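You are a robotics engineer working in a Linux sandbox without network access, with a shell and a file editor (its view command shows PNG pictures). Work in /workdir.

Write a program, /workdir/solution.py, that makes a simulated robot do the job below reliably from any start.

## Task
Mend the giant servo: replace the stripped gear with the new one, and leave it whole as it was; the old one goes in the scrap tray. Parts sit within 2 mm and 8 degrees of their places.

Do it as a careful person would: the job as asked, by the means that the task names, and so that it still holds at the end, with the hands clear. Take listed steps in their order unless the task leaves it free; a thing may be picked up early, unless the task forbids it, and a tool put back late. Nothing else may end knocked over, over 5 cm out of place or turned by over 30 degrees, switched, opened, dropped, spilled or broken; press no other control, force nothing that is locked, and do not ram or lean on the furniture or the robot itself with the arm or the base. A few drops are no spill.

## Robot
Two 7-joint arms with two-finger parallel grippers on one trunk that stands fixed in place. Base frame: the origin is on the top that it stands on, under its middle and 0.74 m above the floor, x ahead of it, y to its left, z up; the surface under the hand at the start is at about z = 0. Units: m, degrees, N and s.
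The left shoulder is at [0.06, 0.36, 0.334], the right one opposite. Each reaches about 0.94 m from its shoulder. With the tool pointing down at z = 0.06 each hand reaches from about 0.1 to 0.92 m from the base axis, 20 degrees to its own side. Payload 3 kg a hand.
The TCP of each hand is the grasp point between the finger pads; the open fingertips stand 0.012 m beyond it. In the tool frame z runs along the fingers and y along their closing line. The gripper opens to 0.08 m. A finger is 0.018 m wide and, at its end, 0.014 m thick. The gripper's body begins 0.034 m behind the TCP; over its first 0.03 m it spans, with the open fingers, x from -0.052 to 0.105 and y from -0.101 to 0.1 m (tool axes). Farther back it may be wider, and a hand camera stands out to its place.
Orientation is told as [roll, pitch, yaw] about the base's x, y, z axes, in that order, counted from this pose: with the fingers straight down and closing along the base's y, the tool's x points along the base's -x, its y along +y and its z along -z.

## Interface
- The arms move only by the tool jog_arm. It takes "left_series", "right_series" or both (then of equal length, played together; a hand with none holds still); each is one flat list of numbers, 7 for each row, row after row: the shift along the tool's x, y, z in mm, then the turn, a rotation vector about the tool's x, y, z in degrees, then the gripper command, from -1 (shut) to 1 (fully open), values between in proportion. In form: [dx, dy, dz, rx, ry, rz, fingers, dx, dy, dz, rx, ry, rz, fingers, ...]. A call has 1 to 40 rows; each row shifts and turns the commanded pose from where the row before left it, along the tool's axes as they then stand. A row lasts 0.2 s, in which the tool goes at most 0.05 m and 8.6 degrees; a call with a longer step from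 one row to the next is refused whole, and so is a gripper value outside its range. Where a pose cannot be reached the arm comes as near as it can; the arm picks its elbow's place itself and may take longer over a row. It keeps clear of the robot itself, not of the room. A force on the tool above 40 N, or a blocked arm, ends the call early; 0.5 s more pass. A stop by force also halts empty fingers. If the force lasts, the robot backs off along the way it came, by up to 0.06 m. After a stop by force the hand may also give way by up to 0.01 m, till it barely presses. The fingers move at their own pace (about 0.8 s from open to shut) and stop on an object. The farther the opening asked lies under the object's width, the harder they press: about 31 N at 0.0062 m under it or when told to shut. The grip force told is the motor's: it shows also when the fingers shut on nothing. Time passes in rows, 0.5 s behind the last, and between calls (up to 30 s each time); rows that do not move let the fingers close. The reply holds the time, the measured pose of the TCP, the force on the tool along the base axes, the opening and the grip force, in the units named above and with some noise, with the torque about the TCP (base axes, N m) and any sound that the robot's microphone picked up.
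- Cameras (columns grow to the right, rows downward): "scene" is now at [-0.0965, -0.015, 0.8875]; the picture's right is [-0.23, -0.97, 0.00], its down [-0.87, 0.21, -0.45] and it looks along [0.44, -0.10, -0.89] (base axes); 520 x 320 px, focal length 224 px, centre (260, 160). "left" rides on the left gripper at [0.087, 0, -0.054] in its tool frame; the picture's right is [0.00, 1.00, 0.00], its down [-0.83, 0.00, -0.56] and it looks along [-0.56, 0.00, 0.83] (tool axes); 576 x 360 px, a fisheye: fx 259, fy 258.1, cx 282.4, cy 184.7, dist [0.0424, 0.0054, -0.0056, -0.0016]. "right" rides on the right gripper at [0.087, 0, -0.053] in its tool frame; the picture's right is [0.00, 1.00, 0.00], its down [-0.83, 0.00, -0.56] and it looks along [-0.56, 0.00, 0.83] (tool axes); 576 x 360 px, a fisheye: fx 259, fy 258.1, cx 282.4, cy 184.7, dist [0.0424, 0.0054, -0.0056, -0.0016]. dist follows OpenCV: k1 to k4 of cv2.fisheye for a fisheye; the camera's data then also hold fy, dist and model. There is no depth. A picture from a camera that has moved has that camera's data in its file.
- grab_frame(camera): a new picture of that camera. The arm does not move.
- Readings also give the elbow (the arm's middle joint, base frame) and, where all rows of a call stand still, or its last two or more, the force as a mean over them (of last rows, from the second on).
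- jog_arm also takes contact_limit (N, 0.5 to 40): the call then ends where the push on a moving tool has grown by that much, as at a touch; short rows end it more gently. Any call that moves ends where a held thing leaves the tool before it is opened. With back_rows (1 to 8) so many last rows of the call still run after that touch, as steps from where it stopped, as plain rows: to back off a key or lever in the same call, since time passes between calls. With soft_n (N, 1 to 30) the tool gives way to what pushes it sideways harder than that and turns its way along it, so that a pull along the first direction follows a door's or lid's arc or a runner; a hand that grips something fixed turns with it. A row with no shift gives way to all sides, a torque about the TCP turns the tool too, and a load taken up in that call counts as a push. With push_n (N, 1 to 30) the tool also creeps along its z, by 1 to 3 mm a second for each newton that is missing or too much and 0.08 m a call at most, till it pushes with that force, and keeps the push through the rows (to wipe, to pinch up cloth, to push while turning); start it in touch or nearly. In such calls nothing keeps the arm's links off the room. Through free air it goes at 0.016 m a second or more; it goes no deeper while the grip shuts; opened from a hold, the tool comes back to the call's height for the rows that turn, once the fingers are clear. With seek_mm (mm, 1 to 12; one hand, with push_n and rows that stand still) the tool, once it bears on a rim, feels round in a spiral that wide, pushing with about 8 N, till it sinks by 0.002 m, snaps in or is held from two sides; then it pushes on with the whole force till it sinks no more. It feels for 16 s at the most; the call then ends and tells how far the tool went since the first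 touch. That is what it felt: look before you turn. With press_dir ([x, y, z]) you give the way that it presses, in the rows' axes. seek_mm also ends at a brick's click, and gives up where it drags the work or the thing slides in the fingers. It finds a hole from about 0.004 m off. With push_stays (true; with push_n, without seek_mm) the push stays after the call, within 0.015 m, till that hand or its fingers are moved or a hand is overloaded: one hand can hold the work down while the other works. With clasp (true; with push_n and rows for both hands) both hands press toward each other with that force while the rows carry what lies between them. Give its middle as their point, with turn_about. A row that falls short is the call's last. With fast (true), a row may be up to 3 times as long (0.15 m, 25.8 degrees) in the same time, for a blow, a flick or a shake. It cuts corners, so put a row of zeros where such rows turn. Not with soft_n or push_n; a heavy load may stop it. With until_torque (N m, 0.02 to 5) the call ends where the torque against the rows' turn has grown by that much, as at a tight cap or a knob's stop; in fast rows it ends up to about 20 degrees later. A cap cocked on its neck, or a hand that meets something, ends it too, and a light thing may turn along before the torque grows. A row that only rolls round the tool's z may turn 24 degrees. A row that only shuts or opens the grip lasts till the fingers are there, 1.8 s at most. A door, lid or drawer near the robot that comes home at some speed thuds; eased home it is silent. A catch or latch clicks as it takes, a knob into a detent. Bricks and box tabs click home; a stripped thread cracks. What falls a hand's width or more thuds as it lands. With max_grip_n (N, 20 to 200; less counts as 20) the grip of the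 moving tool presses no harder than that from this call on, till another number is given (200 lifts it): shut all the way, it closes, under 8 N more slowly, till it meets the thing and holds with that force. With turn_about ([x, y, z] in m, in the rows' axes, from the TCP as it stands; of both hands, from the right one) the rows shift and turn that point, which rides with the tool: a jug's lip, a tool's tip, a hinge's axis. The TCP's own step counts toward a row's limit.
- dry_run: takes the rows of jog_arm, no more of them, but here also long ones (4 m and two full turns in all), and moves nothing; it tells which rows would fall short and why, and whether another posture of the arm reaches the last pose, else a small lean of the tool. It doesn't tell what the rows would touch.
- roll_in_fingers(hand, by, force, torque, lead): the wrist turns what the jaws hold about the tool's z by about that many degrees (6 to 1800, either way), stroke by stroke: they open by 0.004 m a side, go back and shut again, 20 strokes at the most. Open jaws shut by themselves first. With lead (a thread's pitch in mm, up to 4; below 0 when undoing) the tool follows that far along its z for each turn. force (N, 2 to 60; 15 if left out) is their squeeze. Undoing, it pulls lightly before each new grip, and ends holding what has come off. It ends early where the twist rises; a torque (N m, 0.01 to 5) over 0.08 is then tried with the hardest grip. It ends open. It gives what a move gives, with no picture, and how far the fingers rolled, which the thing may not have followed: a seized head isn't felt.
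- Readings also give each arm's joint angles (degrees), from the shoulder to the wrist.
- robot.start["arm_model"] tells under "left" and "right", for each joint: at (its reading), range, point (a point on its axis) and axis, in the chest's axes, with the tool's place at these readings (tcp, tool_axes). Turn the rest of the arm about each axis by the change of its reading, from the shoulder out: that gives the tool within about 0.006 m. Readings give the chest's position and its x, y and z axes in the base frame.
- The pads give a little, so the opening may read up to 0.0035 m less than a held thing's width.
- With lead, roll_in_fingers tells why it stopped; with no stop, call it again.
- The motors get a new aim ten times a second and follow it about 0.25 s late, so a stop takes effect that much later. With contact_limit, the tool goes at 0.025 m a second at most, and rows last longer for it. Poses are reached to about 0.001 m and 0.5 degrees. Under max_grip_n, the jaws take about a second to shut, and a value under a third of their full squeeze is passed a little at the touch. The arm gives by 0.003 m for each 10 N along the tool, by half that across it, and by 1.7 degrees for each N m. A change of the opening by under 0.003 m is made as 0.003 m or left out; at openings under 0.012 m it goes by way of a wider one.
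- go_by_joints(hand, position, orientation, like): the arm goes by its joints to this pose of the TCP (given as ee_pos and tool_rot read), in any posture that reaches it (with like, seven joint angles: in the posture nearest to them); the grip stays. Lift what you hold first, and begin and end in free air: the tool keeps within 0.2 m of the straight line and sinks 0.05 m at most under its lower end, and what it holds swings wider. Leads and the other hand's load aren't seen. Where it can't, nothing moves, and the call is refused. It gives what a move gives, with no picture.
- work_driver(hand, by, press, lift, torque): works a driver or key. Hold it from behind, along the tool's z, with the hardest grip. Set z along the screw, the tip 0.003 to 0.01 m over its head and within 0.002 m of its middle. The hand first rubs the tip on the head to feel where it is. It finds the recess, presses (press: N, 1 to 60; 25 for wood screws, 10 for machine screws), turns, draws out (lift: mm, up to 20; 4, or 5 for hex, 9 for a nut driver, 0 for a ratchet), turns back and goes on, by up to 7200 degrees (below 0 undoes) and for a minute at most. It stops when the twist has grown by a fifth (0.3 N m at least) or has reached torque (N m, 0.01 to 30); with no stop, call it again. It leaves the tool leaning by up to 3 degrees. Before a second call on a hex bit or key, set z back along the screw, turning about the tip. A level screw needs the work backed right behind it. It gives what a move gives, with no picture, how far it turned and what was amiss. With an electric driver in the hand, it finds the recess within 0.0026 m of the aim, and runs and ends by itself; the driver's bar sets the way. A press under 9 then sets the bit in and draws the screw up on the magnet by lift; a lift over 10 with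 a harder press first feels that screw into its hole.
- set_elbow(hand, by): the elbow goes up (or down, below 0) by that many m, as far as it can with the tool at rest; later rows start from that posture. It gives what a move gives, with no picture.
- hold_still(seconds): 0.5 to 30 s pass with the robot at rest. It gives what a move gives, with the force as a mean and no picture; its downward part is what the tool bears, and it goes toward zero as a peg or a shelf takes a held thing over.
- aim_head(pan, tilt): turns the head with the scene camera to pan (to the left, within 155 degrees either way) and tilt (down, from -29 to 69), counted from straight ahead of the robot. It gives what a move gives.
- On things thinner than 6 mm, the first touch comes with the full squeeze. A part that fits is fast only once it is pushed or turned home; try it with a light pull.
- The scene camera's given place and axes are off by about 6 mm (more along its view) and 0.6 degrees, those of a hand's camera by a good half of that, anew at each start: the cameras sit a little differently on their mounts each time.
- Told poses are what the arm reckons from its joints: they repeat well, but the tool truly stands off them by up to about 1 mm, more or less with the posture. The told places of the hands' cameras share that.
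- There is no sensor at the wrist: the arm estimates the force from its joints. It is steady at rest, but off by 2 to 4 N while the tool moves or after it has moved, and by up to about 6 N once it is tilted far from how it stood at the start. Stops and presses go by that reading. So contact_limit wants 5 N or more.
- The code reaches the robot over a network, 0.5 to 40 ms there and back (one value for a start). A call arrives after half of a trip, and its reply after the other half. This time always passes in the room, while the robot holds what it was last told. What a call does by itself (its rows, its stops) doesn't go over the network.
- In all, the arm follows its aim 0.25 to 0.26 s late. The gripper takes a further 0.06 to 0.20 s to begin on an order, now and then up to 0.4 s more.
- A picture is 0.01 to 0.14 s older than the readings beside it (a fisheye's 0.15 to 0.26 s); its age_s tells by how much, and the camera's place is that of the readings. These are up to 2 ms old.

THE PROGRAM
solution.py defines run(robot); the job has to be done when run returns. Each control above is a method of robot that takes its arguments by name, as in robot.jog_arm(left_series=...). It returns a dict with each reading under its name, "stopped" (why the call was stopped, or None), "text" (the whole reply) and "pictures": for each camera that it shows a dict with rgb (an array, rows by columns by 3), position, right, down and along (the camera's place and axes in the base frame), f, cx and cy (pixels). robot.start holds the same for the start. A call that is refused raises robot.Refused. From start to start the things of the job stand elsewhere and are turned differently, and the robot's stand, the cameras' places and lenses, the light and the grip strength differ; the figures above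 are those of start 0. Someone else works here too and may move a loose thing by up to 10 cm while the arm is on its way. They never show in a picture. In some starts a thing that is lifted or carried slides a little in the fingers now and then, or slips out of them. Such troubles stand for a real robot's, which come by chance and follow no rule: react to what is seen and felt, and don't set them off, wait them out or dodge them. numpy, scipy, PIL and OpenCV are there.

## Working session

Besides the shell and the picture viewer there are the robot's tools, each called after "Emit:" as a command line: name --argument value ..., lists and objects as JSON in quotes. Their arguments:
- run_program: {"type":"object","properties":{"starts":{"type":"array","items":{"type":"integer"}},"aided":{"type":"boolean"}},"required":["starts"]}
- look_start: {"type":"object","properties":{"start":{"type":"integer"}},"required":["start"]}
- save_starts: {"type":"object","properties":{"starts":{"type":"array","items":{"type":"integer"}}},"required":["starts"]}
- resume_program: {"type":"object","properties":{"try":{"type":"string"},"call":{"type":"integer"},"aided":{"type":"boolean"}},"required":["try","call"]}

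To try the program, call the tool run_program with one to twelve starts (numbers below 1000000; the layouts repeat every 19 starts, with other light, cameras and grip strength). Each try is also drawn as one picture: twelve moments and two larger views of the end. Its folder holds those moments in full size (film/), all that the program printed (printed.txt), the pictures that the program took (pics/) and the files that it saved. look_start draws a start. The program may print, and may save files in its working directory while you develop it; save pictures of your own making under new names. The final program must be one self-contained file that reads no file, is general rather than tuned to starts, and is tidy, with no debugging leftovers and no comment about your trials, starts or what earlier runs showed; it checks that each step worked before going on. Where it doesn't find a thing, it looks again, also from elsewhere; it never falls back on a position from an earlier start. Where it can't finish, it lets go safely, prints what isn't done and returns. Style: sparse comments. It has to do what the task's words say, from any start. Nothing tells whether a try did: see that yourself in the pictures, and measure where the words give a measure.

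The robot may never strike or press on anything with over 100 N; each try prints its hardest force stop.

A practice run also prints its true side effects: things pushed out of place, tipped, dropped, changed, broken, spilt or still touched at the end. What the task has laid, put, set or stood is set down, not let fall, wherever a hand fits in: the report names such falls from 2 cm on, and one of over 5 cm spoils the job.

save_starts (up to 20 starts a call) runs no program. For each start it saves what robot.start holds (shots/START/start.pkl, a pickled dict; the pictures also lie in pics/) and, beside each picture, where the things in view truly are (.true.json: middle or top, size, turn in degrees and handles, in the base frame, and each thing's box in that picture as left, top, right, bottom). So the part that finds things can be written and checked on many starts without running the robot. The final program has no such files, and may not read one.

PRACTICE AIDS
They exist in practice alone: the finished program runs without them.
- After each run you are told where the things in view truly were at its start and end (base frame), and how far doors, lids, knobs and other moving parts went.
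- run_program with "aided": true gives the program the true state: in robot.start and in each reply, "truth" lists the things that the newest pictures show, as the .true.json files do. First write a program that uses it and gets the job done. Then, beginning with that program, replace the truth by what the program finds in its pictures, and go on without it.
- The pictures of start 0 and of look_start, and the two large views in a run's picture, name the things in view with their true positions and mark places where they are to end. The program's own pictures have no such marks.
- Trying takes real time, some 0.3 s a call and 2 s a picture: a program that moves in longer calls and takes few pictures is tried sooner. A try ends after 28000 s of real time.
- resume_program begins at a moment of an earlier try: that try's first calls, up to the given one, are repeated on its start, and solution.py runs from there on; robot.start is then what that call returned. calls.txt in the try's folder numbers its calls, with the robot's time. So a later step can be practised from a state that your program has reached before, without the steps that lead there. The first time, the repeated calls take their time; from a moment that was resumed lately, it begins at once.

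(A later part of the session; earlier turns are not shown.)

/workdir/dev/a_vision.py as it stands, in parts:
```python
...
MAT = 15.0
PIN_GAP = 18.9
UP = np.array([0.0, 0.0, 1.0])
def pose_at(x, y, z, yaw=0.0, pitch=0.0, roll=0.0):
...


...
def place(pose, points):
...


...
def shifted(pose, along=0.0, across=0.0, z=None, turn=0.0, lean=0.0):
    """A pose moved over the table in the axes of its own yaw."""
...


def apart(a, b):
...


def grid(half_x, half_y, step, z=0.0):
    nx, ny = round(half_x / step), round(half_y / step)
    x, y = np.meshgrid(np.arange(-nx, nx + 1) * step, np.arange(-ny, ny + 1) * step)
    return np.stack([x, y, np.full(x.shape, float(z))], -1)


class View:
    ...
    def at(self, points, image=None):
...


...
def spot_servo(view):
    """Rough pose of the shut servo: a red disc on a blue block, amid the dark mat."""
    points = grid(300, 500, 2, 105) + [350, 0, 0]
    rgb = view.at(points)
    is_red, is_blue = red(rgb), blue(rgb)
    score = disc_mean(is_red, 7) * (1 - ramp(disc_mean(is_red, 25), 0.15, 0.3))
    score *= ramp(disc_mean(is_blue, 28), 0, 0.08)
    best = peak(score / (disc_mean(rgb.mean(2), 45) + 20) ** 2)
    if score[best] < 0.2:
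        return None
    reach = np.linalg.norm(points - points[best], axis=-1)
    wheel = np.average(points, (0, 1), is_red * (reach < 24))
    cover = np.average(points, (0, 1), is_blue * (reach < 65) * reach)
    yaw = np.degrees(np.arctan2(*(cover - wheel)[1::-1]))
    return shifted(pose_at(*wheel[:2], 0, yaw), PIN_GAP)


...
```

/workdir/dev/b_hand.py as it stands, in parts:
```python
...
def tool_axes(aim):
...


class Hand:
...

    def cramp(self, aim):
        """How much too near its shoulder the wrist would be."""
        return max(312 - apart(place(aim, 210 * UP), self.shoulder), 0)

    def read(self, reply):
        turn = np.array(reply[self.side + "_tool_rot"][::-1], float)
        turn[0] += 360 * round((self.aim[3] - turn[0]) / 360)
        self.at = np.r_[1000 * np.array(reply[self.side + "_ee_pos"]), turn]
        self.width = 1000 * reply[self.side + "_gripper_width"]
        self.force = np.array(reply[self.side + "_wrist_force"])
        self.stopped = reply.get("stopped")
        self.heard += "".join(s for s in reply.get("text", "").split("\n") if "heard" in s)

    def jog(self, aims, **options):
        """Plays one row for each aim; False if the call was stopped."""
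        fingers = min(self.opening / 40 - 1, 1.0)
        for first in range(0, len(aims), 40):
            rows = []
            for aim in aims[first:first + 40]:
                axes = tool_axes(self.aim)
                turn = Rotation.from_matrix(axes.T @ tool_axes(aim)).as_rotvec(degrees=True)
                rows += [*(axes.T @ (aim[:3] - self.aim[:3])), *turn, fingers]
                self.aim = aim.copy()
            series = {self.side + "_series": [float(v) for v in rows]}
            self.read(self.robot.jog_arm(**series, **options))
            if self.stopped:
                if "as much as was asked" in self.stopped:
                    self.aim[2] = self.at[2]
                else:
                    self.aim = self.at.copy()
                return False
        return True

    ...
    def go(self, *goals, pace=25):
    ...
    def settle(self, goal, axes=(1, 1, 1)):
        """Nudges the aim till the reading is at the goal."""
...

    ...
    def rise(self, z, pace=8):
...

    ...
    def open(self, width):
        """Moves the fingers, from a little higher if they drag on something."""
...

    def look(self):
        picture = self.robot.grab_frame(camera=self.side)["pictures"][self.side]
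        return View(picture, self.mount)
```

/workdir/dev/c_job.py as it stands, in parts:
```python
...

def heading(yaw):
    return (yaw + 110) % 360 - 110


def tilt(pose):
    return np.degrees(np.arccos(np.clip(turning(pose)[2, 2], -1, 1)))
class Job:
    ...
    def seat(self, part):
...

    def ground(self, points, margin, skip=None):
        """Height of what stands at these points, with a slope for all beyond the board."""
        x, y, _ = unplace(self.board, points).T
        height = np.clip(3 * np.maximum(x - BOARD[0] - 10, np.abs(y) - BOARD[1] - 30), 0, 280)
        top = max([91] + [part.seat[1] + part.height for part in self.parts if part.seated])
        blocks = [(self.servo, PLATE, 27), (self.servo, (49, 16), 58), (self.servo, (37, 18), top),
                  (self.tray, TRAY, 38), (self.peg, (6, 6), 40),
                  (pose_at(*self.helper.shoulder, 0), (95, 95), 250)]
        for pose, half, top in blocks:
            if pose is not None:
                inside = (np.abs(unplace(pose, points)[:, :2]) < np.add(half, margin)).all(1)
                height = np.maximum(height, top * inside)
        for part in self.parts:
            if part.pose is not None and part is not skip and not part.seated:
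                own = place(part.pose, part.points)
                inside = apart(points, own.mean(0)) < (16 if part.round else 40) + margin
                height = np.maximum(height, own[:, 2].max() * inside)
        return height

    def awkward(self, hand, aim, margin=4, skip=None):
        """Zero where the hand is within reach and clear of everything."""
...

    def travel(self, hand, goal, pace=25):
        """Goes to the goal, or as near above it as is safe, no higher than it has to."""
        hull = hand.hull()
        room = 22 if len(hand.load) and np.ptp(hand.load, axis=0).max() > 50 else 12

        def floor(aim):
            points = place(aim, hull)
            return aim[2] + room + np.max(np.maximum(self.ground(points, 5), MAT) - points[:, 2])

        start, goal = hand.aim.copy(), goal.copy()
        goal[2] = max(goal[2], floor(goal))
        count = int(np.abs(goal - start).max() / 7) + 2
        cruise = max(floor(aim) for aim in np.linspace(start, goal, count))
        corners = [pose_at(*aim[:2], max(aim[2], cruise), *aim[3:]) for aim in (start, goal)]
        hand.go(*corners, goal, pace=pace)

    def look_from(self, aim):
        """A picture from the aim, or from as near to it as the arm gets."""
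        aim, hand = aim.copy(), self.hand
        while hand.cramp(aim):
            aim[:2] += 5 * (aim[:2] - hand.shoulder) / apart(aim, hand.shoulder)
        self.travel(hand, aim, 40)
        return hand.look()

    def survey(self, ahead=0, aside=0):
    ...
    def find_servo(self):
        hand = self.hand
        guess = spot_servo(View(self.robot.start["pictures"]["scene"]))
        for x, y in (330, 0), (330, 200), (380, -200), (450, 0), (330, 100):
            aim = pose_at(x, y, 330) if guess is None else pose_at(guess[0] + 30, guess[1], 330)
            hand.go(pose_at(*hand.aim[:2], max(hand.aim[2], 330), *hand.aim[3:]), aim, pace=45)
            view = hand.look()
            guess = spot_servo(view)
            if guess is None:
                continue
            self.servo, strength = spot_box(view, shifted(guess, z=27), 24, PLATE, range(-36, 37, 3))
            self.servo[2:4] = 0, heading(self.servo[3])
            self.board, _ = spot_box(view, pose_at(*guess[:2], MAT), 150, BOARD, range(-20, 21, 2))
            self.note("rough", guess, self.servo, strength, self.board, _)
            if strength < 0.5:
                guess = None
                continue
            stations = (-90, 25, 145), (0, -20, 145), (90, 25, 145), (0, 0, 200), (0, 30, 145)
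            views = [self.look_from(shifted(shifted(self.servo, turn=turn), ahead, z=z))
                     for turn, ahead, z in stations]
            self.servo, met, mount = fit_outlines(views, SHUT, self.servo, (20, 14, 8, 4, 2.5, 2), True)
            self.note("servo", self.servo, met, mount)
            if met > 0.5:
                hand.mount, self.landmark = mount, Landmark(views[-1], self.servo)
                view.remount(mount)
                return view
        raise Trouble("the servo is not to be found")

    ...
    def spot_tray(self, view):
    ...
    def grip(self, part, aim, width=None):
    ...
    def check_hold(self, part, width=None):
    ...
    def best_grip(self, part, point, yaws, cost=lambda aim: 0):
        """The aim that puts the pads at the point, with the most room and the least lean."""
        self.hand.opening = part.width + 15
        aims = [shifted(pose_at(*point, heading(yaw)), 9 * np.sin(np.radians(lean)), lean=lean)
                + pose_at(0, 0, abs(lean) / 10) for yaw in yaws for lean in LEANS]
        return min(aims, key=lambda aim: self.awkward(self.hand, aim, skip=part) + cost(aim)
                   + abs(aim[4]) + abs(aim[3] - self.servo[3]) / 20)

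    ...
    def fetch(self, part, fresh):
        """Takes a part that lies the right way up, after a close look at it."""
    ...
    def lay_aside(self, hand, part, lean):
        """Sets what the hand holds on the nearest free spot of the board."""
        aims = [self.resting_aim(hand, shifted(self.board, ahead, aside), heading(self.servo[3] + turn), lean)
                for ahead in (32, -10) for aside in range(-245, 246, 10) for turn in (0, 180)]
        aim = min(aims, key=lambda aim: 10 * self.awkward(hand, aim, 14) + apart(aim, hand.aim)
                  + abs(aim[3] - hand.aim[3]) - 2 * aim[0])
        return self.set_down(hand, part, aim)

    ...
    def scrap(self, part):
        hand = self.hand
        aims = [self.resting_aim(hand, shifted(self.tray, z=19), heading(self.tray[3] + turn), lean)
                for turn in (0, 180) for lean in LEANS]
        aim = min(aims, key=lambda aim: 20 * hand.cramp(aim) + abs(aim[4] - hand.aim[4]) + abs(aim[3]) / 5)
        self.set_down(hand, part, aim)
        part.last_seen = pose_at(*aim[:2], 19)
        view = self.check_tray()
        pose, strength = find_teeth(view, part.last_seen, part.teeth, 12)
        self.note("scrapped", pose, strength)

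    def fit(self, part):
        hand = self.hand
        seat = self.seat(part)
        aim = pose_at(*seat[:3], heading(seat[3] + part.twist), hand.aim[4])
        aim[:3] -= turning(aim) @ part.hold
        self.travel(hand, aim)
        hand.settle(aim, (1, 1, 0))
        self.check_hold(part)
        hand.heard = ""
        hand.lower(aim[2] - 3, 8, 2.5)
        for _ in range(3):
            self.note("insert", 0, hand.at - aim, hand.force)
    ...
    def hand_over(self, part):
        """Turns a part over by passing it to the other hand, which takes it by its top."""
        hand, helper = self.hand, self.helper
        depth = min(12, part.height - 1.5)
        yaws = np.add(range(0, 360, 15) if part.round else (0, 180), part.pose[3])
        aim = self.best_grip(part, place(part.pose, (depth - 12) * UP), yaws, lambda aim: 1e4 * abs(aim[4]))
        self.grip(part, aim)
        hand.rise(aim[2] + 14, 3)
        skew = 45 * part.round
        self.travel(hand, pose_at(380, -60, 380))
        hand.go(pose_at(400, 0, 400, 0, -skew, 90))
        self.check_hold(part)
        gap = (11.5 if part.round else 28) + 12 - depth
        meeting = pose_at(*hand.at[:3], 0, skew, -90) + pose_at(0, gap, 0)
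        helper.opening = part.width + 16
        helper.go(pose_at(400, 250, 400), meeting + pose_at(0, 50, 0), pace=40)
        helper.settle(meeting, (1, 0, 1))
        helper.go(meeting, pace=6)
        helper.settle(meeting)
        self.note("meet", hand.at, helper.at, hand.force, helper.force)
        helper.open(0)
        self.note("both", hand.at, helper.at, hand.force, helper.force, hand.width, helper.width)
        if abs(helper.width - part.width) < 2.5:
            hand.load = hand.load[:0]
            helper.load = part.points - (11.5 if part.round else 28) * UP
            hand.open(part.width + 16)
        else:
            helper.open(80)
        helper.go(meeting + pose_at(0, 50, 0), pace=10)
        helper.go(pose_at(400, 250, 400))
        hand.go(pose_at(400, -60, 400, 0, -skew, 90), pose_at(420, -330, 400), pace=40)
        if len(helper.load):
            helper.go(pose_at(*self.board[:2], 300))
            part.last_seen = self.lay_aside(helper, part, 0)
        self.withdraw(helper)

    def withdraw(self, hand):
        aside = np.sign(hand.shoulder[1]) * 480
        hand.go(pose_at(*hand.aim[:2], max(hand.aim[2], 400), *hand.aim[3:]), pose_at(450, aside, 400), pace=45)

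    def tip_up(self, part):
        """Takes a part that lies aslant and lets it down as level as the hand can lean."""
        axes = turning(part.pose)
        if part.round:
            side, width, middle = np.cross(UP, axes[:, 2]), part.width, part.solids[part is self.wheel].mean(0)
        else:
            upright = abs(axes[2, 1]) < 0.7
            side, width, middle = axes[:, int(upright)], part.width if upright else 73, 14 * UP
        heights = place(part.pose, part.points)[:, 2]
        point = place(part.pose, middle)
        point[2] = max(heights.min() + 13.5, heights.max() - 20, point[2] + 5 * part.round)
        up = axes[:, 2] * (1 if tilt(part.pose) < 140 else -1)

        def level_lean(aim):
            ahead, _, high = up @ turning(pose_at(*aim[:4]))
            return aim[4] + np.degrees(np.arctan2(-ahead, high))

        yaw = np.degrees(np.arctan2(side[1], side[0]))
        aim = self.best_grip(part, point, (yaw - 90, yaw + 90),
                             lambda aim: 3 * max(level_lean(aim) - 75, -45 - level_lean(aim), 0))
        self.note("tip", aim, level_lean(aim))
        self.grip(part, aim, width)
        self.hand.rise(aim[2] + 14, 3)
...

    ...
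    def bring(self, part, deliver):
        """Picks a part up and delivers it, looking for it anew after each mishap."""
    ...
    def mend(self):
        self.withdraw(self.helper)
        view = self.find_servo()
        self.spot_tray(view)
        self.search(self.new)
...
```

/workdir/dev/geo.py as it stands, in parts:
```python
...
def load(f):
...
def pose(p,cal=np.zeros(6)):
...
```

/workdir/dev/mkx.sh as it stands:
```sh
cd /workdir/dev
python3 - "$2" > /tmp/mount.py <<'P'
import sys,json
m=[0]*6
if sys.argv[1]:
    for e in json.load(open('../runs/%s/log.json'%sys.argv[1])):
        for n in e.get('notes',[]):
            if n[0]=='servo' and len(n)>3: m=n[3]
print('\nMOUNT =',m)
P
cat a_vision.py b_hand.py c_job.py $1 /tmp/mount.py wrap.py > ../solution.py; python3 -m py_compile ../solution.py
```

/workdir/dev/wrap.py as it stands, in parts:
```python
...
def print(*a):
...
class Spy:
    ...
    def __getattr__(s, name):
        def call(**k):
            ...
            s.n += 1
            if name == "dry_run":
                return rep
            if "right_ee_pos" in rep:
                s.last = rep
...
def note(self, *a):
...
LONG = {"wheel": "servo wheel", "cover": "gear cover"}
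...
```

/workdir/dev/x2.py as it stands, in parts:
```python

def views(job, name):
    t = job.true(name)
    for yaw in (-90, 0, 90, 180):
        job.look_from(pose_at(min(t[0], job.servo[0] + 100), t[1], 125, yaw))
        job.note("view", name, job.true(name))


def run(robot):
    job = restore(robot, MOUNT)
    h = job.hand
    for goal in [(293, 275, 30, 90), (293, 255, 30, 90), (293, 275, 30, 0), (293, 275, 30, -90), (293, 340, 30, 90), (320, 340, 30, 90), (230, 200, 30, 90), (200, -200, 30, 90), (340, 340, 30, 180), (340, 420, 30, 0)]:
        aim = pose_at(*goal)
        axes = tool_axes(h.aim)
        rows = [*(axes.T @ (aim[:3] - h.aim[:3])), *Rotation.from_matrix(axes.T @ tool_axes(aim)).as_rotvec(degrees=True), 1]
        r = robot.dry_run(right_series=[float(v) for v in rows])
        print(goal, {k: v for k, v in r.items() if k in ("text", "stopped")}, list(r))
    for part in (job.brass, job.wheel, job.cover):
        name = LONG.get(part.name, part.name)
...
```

View /workdir/runs/022_start1/film.png

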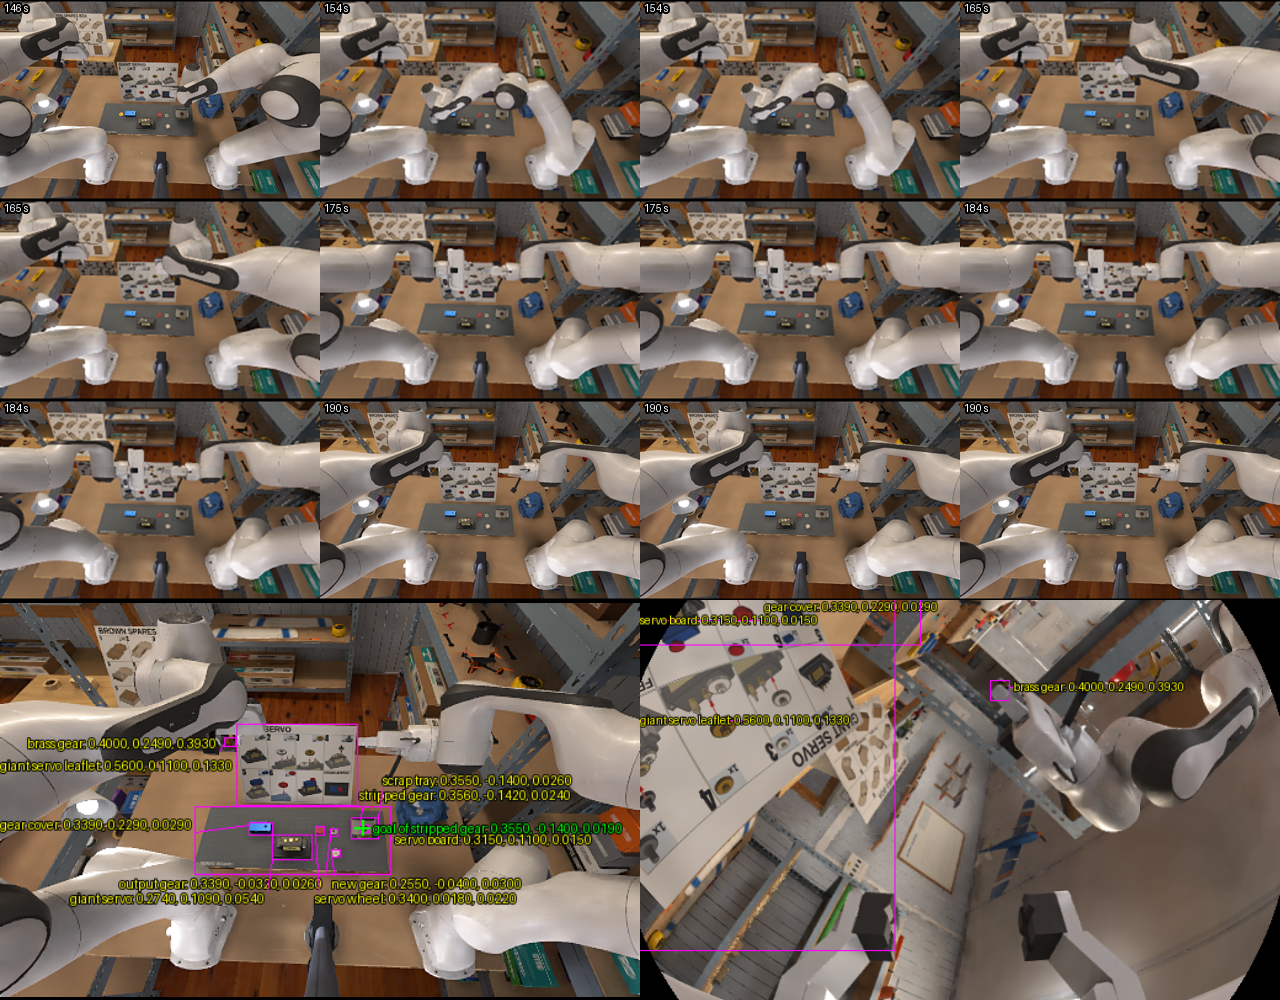

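```bash
cd /workdir; python3 - <<'E'
s=open('dev/b_hand.py').read()
s=s.replace('''    def jog(self, aims, **options):
        """Plays one row for each aim; False if the call was stopped."""
        fingers = min(self.opening / 40 - 1, 1.0)
        for first in range(0, len(aims), 40):
            rows = []
            for aim in aims[first:first + 40]:
                axes = tool_axes(self.aim)
                turn = Rotation.from_matrix(axes.T @ tool_axes(aim)).as_rotvec(degrees=True)
                rows += [*(axes.T @ (aim[:3] - self.aim[:3])), *turn, fingers]
                self.aim = aim.copy()
            series = {self.side + "_series": [float(v) for v in rows]}
            self.read(self.robot.jog_arm(**series, **options))
''','''    def series(self, aims):
        rows = []
        for last, aim in zip([self.aim, *aims], aims):
            axes = tool_axes(last)
            turn = Rotation.from_matrix(axes.T @ tool_axes(aim)).as_rotvec(degrees=True)
            rows += [*(axes.T @ (aim[:3] - last[:3])), *turn, min(self.opening / 40 - 1, 1)]
        return {self.side + "_series": [float(v) for v in rows]}

    def reaches(self, goal):
        above = pose_at(*goal[:2], max(goal[2], self.aim[2], 120), *goal[3:])
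        aims = [*np.linspace(self.aim, above, 7)[1:], goal]
        return "fall short" not in self.robot.dry_run(**self.series(aims))["text"]

    def choose(self, aims, cost):
        """The cheapest aim that the arm gets to."""
        ranked = sorted(aims, key=cost)
        return next(filter(self.reaches, ranked[:10]), ranked[0])

    def jog(self, aims, **options):
        """Plays one row for each aim; False if the call was stopped."""
        for first in range(0, len(aims), 40):
            some = aims[first:first + 40]
            reply = self.robot.jog_arm(**self.series(some), **options)
            self.aim = some[-1].copy()
            self.read(reply)
''')
open('dev/b_hand.py','w').write(s)
s=open('dev/c_job.py').read()
s=s.replace(''',
                  (pose_at(*self.helper.shoulder, 0), (95, 95), 250)]''',']')
s=s.replace('''        return min(aims, key=lambda aim: self.awkward(self.hand, aim, skip=part) + cost(aim)
                   + abs(aim[4]) + abs(aim[3] - self.servo[3]) / 20)''','''        return self.hand.choose(aims, lambda aim: self.awkward(self.hand, aim, skip=part) + cost(aim)
                                + abs(aim[4]) + abs(aim[3] - self.servo[3]) / 20)''')
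s=s.replace('''for ahead in (32, -10) for''','''for ahead in (35, -25) for''')
s=s.replace('''        aim = min(aims, key=lambda aim: 10 * self.awkward(hand, aim, 14) + apart(aim, hand.aim)
                  + abs(aim[3] - hand.aim[3]) - 2 * aim[0])''','''        aim = hand.choose(aims, lambda aim: 10 * self.awkward(hand, aim, 14) + apart(aim, hand.aim)
                          + abs(aim[3] - 90))''')
s=s.replace('''aim = min(aims, key=lambda aim: 20 * hand.cramp(aim) + abs(aim[4] - hand.aim[4]) + abs(aim[3]) / 5)''','''aim = hand.choose(aims, lambda aim: 20 * hand.cramp(aim) + abs(aim[4] - hand.aim[4]) + abs(aim[3]) / 5)''')
a=s.index("        skew = 45 * part.round");b=s.index("        helper.settle(meeting, (1, 0, 1))")
s=s[:a]+'''        self.travel(hand, pose_at(450, -120, 400))
        hand.go(pose_at(450, 50, 400, 0, 60, 90))
        self.check_hold(part)
        gap = (11.5 if part.round else 28) + 12 - depth
        meeting = pose_at(*hand.at[:3], 0, -30 if part.round else 60, -90) + pose_at(0, gap, 0)
        helper.opening = part.width + 16
        helper.go(pose_at(450, 300, 400), meeting + pose_at(0, 50, 0), pace=40)
'''+s[b:]
s=s.replace('''        helper.go(pose_at(400, 250, 400))
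        hand.go(pose_at(400, -60, 400, 0, -skew, 90), pose_at(420, -330, 400), pace=40)
''','''        helper.go(pose_at(450, 300, 400))
        hand.go(pose_at(450, -120, 400), pose_at(480, -300, 400), pace=40)
''')
open('dev/c_job.py','w').write(s)
s=open('dev/wrap.py').read()
s=s.replace('''            if name == "dry_run":
                return rep
''','''            if name == "dry_run" and "fall short" in rep["text"]:
                print("      D", rep["text"][:140])
''').replace('if "right_ee_pos" in rep:','if "right_ee_pos" in rep and name != "dry_run":')
open('dev/wrap.py','w').write(s)
s=open('dev/x2.py').read()
a=s.index("    for goal in [(293");b=s.index("    for part in (job.brass")
s=s[:a]+s[b:]
s=s.replace('''        job.look_from(pose_at(min(t[0], job.servo[0] + 100), t[1], 125, yaw))
        job.note("view", name, job.true(name))''','''        aim = pose_at(min(t[0], job.servo[0] + 100), t[1], 125, yaw)
        if job.hand.reaches(aim):
            job.look_from(aim)
            job.note("view", name, job.true(name))''')
s=s.replace('''        views(job, name)
''','''        views(job, name)
    part = job.output
    aim = job.best_grip(part, place(part.pose, part.grip * UP), [90])
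    job.grip(part, aim)
    h.rise(50)
    job.travel(h, pose_at(330, job.servo[1] + 190, 70, 90))
    h.go(pose_at(330, job.servo[1] + 190, 64, 90, 76))
    h.load = h.load[:0]
    h.open(60)
    h.go(pose_at(330, job.servo[1] + 190, 130, 90, 60), pose_at(330, job.servo[1] + 190, 150, 90))
    job.survey()
    job.note("after")
    views(job, "output gear")
    views(job, "new gear")
''')
open('dev/x2.py','w').write(s)
E
sh dev/mkx.sh x2.py 020_start1
```

```text
(no output)
```

Emit:
resume_program --try "020_start1" --call 93 --aided true

```text
start 1: the program ran to its end; ended at 413 s after 145 calls; force stops 0; side effects: giant output is still touched; picture: runs/023_start1/film.png
truly, at the start (base frame, m): new gear middle [0.255, -0.04, 0.03], turned -90.0 degrees; gear cover middle [0.275, 0.11, 0.083], turned -90.0 degrees; servo wheel middle [0.275, 0.091, 0.107], turned -90.0 degrees; scrap tray top [0.355, -0.14, 0.019], turned -90.0 degrees; giant servo leaflet middle [0.56, 0.11, 0.133], turned -90.0 degrees; scrap tray middle [0.355, -0.14, 0.026], turned -90.0 degrees; giant servo middle [0.275, 0.11, 0.054], turned -90.0 degrees; servo board middle [0.315, 0.11, 0.015], turned -90.0 degrees; club t-shirt middle [0.444, -0.365, 0.035], its own corners (two of the hem, then the upper outer ends) [[0.363, -0.36, 0.002], [0.439, -0.342, 0.001], [0.46, -0.463, 0.001], [0.383, -0.292, 0.003]], the middle of its top edge [0.536, -0.418, 0.002], 17% lying open
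truly, at the end (base frame, m): new gear middle [0.255, -0.04, 0.03], turned -90.0 degrees; brass gear middle [0.288, 0.002, 0.02], turned -2.0 degrees; output gear middle [0.331, 0.298, 0.066], turned -90.0 degrees; gear cover middle [0.348, 0.183, 0.029], turned -90.0 degrees; servo wheel middle [0.348, 0.013, 0.022], turned -15.0 degrees; stripped gear middle [0.356, -0.142, 0.024], turned 180.0 degrees; scrap tray top [0.355, -0.14, 0.019], turned -90.0 degrees; servo board middle [0.315, 0.11, 0.015], turned -90.0 degrees; giant servo middle [0.274, 0.109, 0.054], turned -90.0 degrees; giant servo leaflet middle [0.56, 0.11, 0.133], turned -90.0 degrees; scrap tray middle [0.355, -0.14, 0.026], turned -90.0 degrees
```

```bash
cd /workdir; grep -v "T\[" runs/023_start1/dev.txt | cut -c1-230 | head -60
```

```text
[2] servo [274. 109.   0.  90.   0.   0.] 0 [-1.37  1.61  9.66 -0.07 -0.03 -0.32]
[7] gripped [339.9 298.2  28.6  86.7   0.   -0.1] [-0.19 -0.   -3.6 ] 26.2 [-0.8  0.7  1.5]
[15] meet [450.4  50.1 399.5   0.2  60.   90.1] [450.   65.2 399.4  -0.1 -29.8 -90. ] [ 1.8 -2.2  0.3] [ 0.9 -3.9 -4.3]
[16] both [450.4  50.1 399.5   0.2  60.   90.1] [450.6  65.3 399.1  -0.1 -29.8 -89.9] [ 1.8 -2.2  0.3] [ 3.2 -3.9 -4.2] 26.2 26.4
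[24] down True [-1.6 -0.9  1.   0.1  0.1  0.1] 26.4
[29] after brass gear [288.   2.  20.  -2. 180.] [18.4, -3.3, 43.6, 123.2, 2.9, 59.2, 60.5] [-15.4, -27.1, -1.3, 135.9, -0.9, 71.2, -16.4]
[32] view brass gear [288.   2.  20.  -2. 180.]
[35] view brass gear [288.   2.  20.  -2. 180.]
[38] view brass gear [288.   2.  20.  -2. 180.]
[41] view brass gear [288.   2.  20.  -2. 180.]
[49] gripped [339.7  18.1  28.7  75.    0.    0.2] [-0.02 -0.   -0.2 ] 30.0 [ 1.3 -1.5  0.8]
[59] meet [449.8  49.5 400.2  -0.4  60.2  89.9] [449.7  61.7 400.2   0.1 -30.  -90.2] [-0.9 -2.9 -0.2] [-0.2 -2.5 -5.1]
[60] both [449.8  49.5 400.2  -0.4  60.2  89.9] [449.8  61.7 400.    0.1 -30.  -90.1] [-0.9 -2.9 -0.2] [ 0.  -2.4 -5.1] 30.0 30.0
[68] down True [-0.6 -0.9  3.9  0.  -0.2 -0.2] 29.8
[73] after servo wheel [348.  13.  22. -15. 180.] [-30.2, -37.5, 81.4, 120.4, 39.8, 71.2, 34.3] [-18.0, -27.1, 0.8, 136.1, 0.4, 71.0, -17.3]
[76] view servo wheel [348.  13.  22. -15. 180.]
[79] view servo wheel [348.  13.  22. -15. 180.]
[82] view servo wheel [348.  13.  22. -15. 180.]
[85] view servo wheel [348.  13.  22. -15. 180.]
[93] gripped [339.3 228.6  42.5  89.8  -0.1   0.2] [0.4 0.  0.5] 34.3 [1.7 1.4 2.8]
[104] meet [449.4  49.5 400.3  -0.1  60.4  90.4] [449.6  78.2 401.1  -0.2  60.1 -90.1] [-1.5 -3.2  0. ] [-1.1 -3.9 -4. ]
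[105] both [449.4  49.5 400.3  -0.1  60.4  90.4] [449.1  78.2 401.3  -0.3  60.1 -90.2] [-1.5 -3.2  0. ] [-0.4 -3.2 -3.4] 34.3 34.1
[113] down True [-1.4 -3.1  9.3 -0.1 -0.1  0.2] 33.8
[118] after gear cover [348. 183.  29. -90. 180.] [-34.3, -51.7, 79.2, 118.9, 51.7, 80.2, 26.9] [-8.8, -27.4, -6.8, 136.1, -3.4, 71.3, -13.9]
[121] view gear cover [348. 183.  29. -90. 180.]
[124] view gear cover [348. 183.  29. -90. 180.]
[127] view gear cover [348. 183.  29. -90. 180.]
[130] view gear cover [348. 183.  29. -90. 180.]
[139] gripped [339.2 -32.1  28.4  89.5  -0.1   0.2] [  0.07   0.   -13.4 ] 26.2 [-0.6 -1.9  0.3]
      X[142] t=412.4 ['right hand out of reach, approached as far as the arm can: row 4 (row 4: the arm is stretched; short by 0.001 m and 5.0 degrees)']
      X[143] t=413.2 ['right hand out of reach, approached as far as the arm can: row 1 (row 1: the arm is stretched; short by 0.001 m and 7.0 degrees)']
Traceback (most recent call last):
  File "solution.py", line 987, in run
    _run(spy)
    ~~~~^^^^^
  File "solution.py", line 877, in run
    h.go(pose_at(330, job.servo[1] + 190, 64, 90, 76))
    ~~~~^^^^^^^^^^^^^^^^^^^^^^^^^^^^^^^^^^^^^^^^^^^^^^
  File "solution.py", line 384, in go
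    raise Trouble("a place is out of reach")
<run_path>.Trouble: a place is out of reach

END t=413 calls=145 {'new gear': [255, -40, 30, -90.0, 0], 'brass gear': [288, 2, 20, -2.0, 180], 'output gear': [331, 298, 66, -90.0, 26], 'gear cover': [348, 183, 29, -90.0, 180], 'servo wheel': [348, 13, 22, -15.0, 180], 'strip
```

```bash
cd /workdir; python3 - <<'E'
import json,numpy as np
L=json.load(open('runs/023_start1/log.json'))
for e in L:
    r=e['read'];n=e['n']
    if e['call']=='jog_arm' and (n in(9,10,20,21,27,28,31,34,37,40,51,52,63,64,65,71,72,75,84) or 103<n<114 or n>138):
        name='gear cover' if 90<n<130 else 'output gear' if n>130 else 'servo wheel' if n>45 else 'brass gear'
        print(n,np.round(np.array(r['right_ee_pos'])*1000),r['right_tool_rot'],np.round(r['right_joint angles']),e['truth'][name])
E
```

```text
9 [ 450. -120.  400.] [-0.1, -0.1, -0.1] [  9. -19.  20. 128.   7.  70.  26.] [451, -120, 391, 180.0, 0]
10 [450.  50. 400.] [90.1, 60.0, 0.2] [ 18.  -7.  13. 138. 113.  68.  14.] [451, 58, 399, -180.0, 90]
20 [ 480. -300.  399.] [0.1, 0.1, -0.1] [  2. -24.   5. 133.   2.  71.   6.] [448, 300, 393, -93.0, 179]
21 [ 480. -300.  399.] [0.1, 0.1, -0.1] [  2. -24.   5. 133.   2.  71.   6.] [312, 109, 292, -93.0, 179]
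27 [ 480. -300.  399.] [0.1, 0.1, -0.1] [  2. -24.   5. 133.   2.  71.   6.] [288, 2, 20, -2.0, 180]
28 [304. 110. 320.] [0.1, 0.1, -0.1] [ 18.  -3.  44. 123.   3.  59.  60.] [288, 2, 20, -2.0, 180]
31 [288.   3. 125.] [0.0, 0.0, -90.0] [-40. -22. 104. 149.  41.  33. 119.] [288, 2, 20, -2.0, 180]
34 [287.   3. 125.] [0.0, 0.3, -0.2] [-49. -12. 111. 150.  25.  28.  40.] [288, 2, 20, -2.0, 180]
37 [287.   3. 125.] [0.3, 0.0, 89.7] [-63.  -7. 123. 151.  14.  26. -42.] [288, 2, 20, -2.0, 180]
40 [288.   3. 126.] [-0.3, -0.4, 179.7] [ -72.   -5.  132.  151.   10.   26. -129.] [288, 2, 20, -2.0, 180]
51 [ 448. -120.  400.] [0.0, 0.2, 0.0] [-31. -32.  52. 127.  26.  76.  10.] [449, -120, 393, -165.0, 0]
52 [450.  50. 400.] [89.9, 60.2, -0.4] [-20. -11.  49. 139. 116.  74.  17.] [450, 57, 400, 180.0, 90]
63 [450.  50. 400.] [89.9, 60.4, -0.4] [-19. -11.  49. 139. 116.  74.  17.] [450, 299, 396, -105.0, 180]
64 [ 479. -300.  399.] [0.2, 0.2, -0.3] [-36. -31.  37. 133.  19.  74.  -8.] [450, 299, 395, -105.0, 180]
65 [ 479. -300.  399.] [0.2, 0.2, -0.3] [-36. -31.  37. 133.  19.  74.  -8.] [313, 108, 291, -105.0, 180]
71 [ 479. -300.  399.] [0.2, 0.2, -0.3] [-36. -31.  37. 133.  19.  74.  -8.] [348, 13, 22, -15.0, 180]
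72 [304. 111. 321.] [0.2, 0.2, -0.3] [-30. -38.  81. 120.  40.  71.  34.] [348, 13, 22, -15.0, 180]
75 [347.  15. 126.] [-0.3, 0.1, -90.1] [-45. -55.  99. 137.  70.  60.  97.] [348, 13, 22, -15.0, 180]
84 [347.  15. 126.] [0.0, -0.4, 179.7] [ -70.  -16.  126.  142.   27.   32. -146.] [348, 13, 22, -15.0, 180]
104 [449.  50. 400.] [90.4, 60.4, 0.0] [-30. -14.  59. 140. 118.  77.  18.] [450, 64, 400, -180.0, 90]
105 [449.  50. 400.] [90.4, 60.4, 0.0] [-30. -14.  59. 140. 118.  77.  18.] [450, 64, 400, -180.0, 90]
106 [449.  50. 400.] [90.4, 60.4, 0.0] [-30. -14.  59. 140. 118.  77.  18.] [450, 64, 400, -180.0, 90]
107 [449.  50. 400.] [90.4, 60.4, 0.0] [-30. -14.  59. 140. 118.  77.  18.] [450, 111, 399, -180.0, 90]
108 [449.  50. 400.] [90.4, 60.4, 0.0] [-30. -14.  59. 140. 118.  77.  18.] [451, 298, 386, -180.0, 180]
109 [ 478. -300.  399.] [0.1, 0.2, -0.5] [-49. -38.  46. 132.  27.  78. -15.] [451, 298, 386, -180.0, 180]
110 [ 478. -299.  399.] [0.1, 0.2, -0.5] [-49. -38.  46. 132.  27.  78. -15.] [314, 107, 280, 180.0, 179]
112 [ 478. -299.  399.] [0.1, 0.2, -0.5] [-49. -38.  46. 132.  27.  77. -15.] [347, 184, 41, -90.0, 179]
113 [ 478. -299.  399.] [0.1, 0.2, -0.5] [-49. -38.  46. 132.  27.  77. -15.] [348, 183, 29, -90.0, 180]
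139 [339. -32.  28.] [0.2, -0.1, 89.5] [-76. -33. 136. 143.  62.  25. -84.] [339, -32, 26, -90.0, 0]
140 [338. -32.  49.] [0.2, 0.0, 89.5] [-72. -30. 131. 144.  58.  26. -81.] [339, -32, 47, -90.0, 0]
141 [332. 301.  70.] [0.2, -0.1, 89.5] [-80. -60. 137.  82.  46.  56. -44.] [332, 301, 68, -90.0, 0]
142 [332. 301.  68.] [0.2, 25.2, 89.7] [-98. -79. 141.  33.  28.  97. -27.] [332, 300, 66, -90.0, 25]
143 [331. 299.  68.] [0.2, 26.0, 89.5] [-101.  -83.  142.   24.   27.  101.  -25.] [331, 298, 66, -90.0, 26]
```

```bash
cd /workdir; python3 - <<'E'
s=open('dev/b_hand.py').read()
a=s.index("    def cramp(");b=s.index("    def read(")
s=s[:a]+'''    def easy_yaw(self, aim):
        """The yaw at which the last joint is in the middle of its range."""
        return bearing(aim[:2] - self.shoulder) - 45 * np.sign(self.shoulder[1])

    def cramp(self, aim):
        """How much too near its shoulder, or too far twisted, the wrist would be."""
        twist = abs(wrapped(aim[3] - self.easy_yaw(aim)))
        return max(312 - apart(place(aim, 210 * UP), self.shoulder), 0) + max(twist - 155, 0)

    def wound(self, aim):
        easy = self.easy_yaw(aim)
        return pose_at(*aim[:3], easy + wrapped(aim[3] - easy), *aim[4:])

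'''+s[b:]
s=s.replace('''    def reaches(self, goal):
''','''    def reaches(self, goal):
        goal = self.wound(goal)
''')
s=s.replace('''    def look(self):''','''    def withdraw(self):
        """Goes up and to its own side, into a posture with the elbow on top."""
        rest = pose_at(470, 60 + self.shoulder[1], 400)
        self.go(pose_at(*self.aim[:2], max(self.aim[2], 400), *self.aim[3:]), rest, pace=45)
        self.read(self.robot.go_by_joints(hand=self.side, position=list(rest[:3] / 1000),
                                          orientation=[0, 0, 0], like=[0, -24, 0, 133, 0, 70, 0]))
        self.aim = self.at.copy()

    def look(self):''')
open('dev/b_hand.py','w').write(s)
s=open('dev/a_vision.py').read()
s=s.replace('''def grid(''','''def bearing(way):
    return np.degrees(np.arctan2(way[1], way[0]))


def wrapped(angle):
    return (angle + 180) % 360 - 180


def grid(''',1)
s=s.replace('''    yaw = np.degrees(np.arctan2(*(cover - wheel)[1::-1]))
    return shifted(pose_at(*wheel[:2], 0, yaw), PIN_GAP)''','''    return shifted(pose_at(*wheel[:2], 0, bearing(cover - wheel)), PIN_GAP)''')
open('dev/a_vision.py','w').write(s)
s=open('dev/c_job.py').read()
s=s.replace('''def heading(yaw):
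    return (yaw + 110) % 360 - 110


''','')
s=s.replace("hand.aim.copy(), goal.copy()","hand.aim.copy(), hand.wound(goal)")
s=s.replace('''        while hand.cramp(aim):
            aim[:2] += 5 * (aim[:2] - hand.shoulder) / apart(aim, hand.shoulder)
''','''        aim[:2] = hand.shoulder + (aim[:2] - hand.shoulder) * max(312 / apart(aim, hand.shoulder), 1)
''')
s=s.replace("self.servo[2:4] = 0, heading(self.servo[3])","self.servo[2] = 0")
s=s.replace("(-90, 25, 145), (0, -20, 145), (90, 25, 145), (0, 0, 200)","(-120, 25, 145), (0, -20, 145), (120, 25, 145), (0, 0, 200)")
s=s.replace("heading(yaw))","yaw)").replace("heading(self.servo[3] + turn)","self.servo[3] + turn").replace("heading(self.tray[3] + turn)","self.tray[3] + turn").replace("heading(seat[3] + part.twist)","seat[3] + part.twist")
s=s.replace("abs(aim[3] - self.servo[3]) / 20","abs(wrapped(aim[3] - self.servo[3])) / 20").replace("abs(aim[3]) / 5","abs(wrapped(aim[3])) / 5")
s=s.replace("+ abs(aim[3] - 90))","+ abs(wrapped(aim[3] - hand.easy_yaw(aim))))")
s=s.replace("np.degrees(np.arctan2(side[1], side[0]))","bearing(side)")
a=s.index("    def withdraw");b=s.index("    def tip_up")
s=s[:a]+s[b:]
s=s.replace("self.withdraw(helper)","helper.withdraw()").replace("self.withdraw(self.helper)","self.helper.withdraw()")
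s=s.replace("hand.go(pose_at(450, -120, 400), pose_at(480, -300, 400), pace=40)","hand.go(pose_at(450, -120, 400), pace=40)\n        hand.withdraw()")
open('dev/c_job.py','w').write(s)
E
grep -n "heading" dev/c_job.py
cat > dev/x2.py <<'E'


def views(job, part):
    name = LONG.get(part.name, part.name)
    job.survey()
    t = job.true(name)
    job.note("survey", name, t)
    for turn in (-135, -45, 45, 135):
        aim = pose_at(min(t[0], job.servo[0] + 100), t[1], 125)
        aim[3] = job.hand.easy_yaw(aim) + turn
        if job.hand.reaches(aim):
            job.look_from(aim)
            job.note("view", name, job.true(name), job.robot.last["right_joint angles"])
    t = job.true(name)
    part.pose = pose_at(*t[:2], MAT, t[3] + 180)


def run(robot):
    job = Job(robot)
    h = job.hand
    job.helper.withdraw()
    job.spot_tray(job.find_servo())
    views(job, job.new)
    job.peg = job.new.pose.copy()
    job.new.pose[2] = 25
    k = int(abs(robot.start["right_ee_pos"][0]) * 1e4)
    for part in job.wheel, job.cover, job.output, job.brass, job.old:
        job.bring(part, job.park)
    views(job, job.output)
    views(job, job.cover)
    for i, part in enumerate([job.cover, job.output, job.wheel, job.brass, job.old]):
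        try:
            if part is job.cover and k % 2:
                job.grip(part, job.best_grip(part, place(part.pose, 18 * UP), [part.pose[3] + 90, part.pose[3] - 90]), 73)
                h.rise(60)
                job.lay_aside(h, part, 62)
            elif i > 1 and (i + k) % 2:
                part.pose = pose_at(*part.pose[:2], part.pose[2] + part.height, part.pose[3], 0, 180)
                job.hand_over(part)
            else:
                job.fetch(part, True)
                job.lay_aside(h, part, 75)
        except Trouble as e:
            print("trouble", e)
            h.load = h.load[:0]
            h.open(80)
            h.rise(200)
        views(job, part)
E
sh dev/mkx.sh x2.py
```

```text
(no output)
```

Emit:
run_program --starts '[6,9]' --aided true

```text
start 6: the program ran to its end; ended at 469 s after 324 calls; force stops 0; side effects: none; picture: runs/024_start6/film.png
truly, at the start (base frame, m): new gear middle [0.255, -0.04, 0.03], turned -90.0 degrees; gear cover middle [0.275, 0.11, 0.083], turned -90.0 degrees; servo wheel middle [0.275, 0.091, 0.107], turned -90.0 degrees; scrap tray top [0.355, -0.14, 0.019], turned -90.0 degrees; giant servo leaflet middle [0.575, 0.085, 0.133], turned -83.0 degrees; scrap tray middle [0.355, -0.14, 0.026], turned -90.0 degrees; club t-shirt middle [0.444, -0.365, 0.035], its own corners (two of the hem, then the upper outer ends) [[0.363, -0.361, 0.002], [0.439, -0.342, 0.001], [0.46, -0.463, 0.001], [0.383, -0.292, 0.003]], the middle of its top edge [0.535, -0.418, 0.002], 17% lying open; spares box leaflet middle [0.914, 0.67, 0.273], turned -90.0 degrees; servo board middle [0.315, 0.11, 0.015], turned -90.0 degrees; giant servo middle [0.275, 0.11, 0.054], turned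 -90.0 degrees
truly, at the end (base frame, m): new gear middle [0.255, -0.04, 0.03], turned -90.0 degrees; brass gear middle [0.355, -0.108, 0.046], turned -86.0 degrees; output gear middle [0.358, -0.119, 0.028], turned 51.0 degrees; gear cover middle [0.348, 0.207, 0.029], turned -32.0 degrees; servo wheel middle [0.355, 0.012, 0.022], turned 179.0 degrees; stripped gear middle [0.355, -0.038, 0.02], turned 179.0 degrees; scrap tray top [0.355, -0.14, 0.019], turned -90.0 degrees; scrap tray middle [0.355, -0.14, 0.026], turned -90.0 degrees; giant servo middle [0.275, 0.11, 0.054], turned -90.0 degrees; servo board middle [0.315, 0.11, 0.015], turned -90.0 degrees; giant servo leaflet middle [0.575, 0.085, 0.133], turned -83.0 degrees; club t-shirt middle [0.444, -0.365, 0.035], its own corners (two of the hem, then the upper outer ends) [[0.363, -0.361, 0.002], [0.439, -0.342, 0.001], [0.46, -0.463, 0.001], [0.383, -0.292, 0.003]], the middle of its top edge [0.535, -0.418, 0.002], 17% lying open

start 9: the program ran to its end; ended at 395 s after 309 calls; force stops 0; side effects: none; picture: runs/024_start9/film.png
truly, at the start (base frame, m): new gear middle [0.255, -0.04, 0.03], turned -90.0 degrees; gear cover middle [0.275, 0.11, 0.083], turned -90.0 degrees; servo wheel middle [0.275, 0.091, 0.107], turned -90.0 degrees; scrap tray top [0.355, -0.14, 0.019], turned -90.0 degrees; giant servo leaflet middle [0.585, 0.213, 0.133], turned -82.0 degrees; scrap tray middle [0.355, -0.14, 0.026], turned -90.0 degrees; club t-shirt middle [0.444, -0.365, 0.035], its own corners (two of the hem, then the upper outer ends) [[0.363, -0.36, 0.002], [0.439, -0.342, 0.001], [0.46, -0.463, 0.001], [0.383, -0.292, 0.003]], the middle of its top edge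 [0.536, -0.418, 0.002], 17% lying open
truly, at the end (base frame, m): new gear middle [0.255, -0.04, 0.03], turned -90.0 degrees; brass gear middle [0.47, 0.058, 0.005], turned -169.0 degrees; output gear middle [0.347, -0.109, 0.028], turned 67.0 degrees; gear cover middle [0.352, 0.172, 0.029], turned -84.0 degrees; servo wheel middle [0.344, -0.154, 0.026], turned -101.0 degrees; stripped gear middle [0.286, 0.22, 0.02], turned -89.0 degrees; scrap tray top [0.355, -0.14, 0.019], turned -90.0 degrees; giant servo middle [0.275, 0.11, 0.054], turned -90.0 degrees; servo board middle [0.315, 0.11, 0.015], turned -90.0 degrees; giant servo leaflet middle [0.585, 0.213, 0.133], turned -82.0 degrees; scrap tray middle [0.355, -0.14, 0.026], turned -90.0 degrees
```

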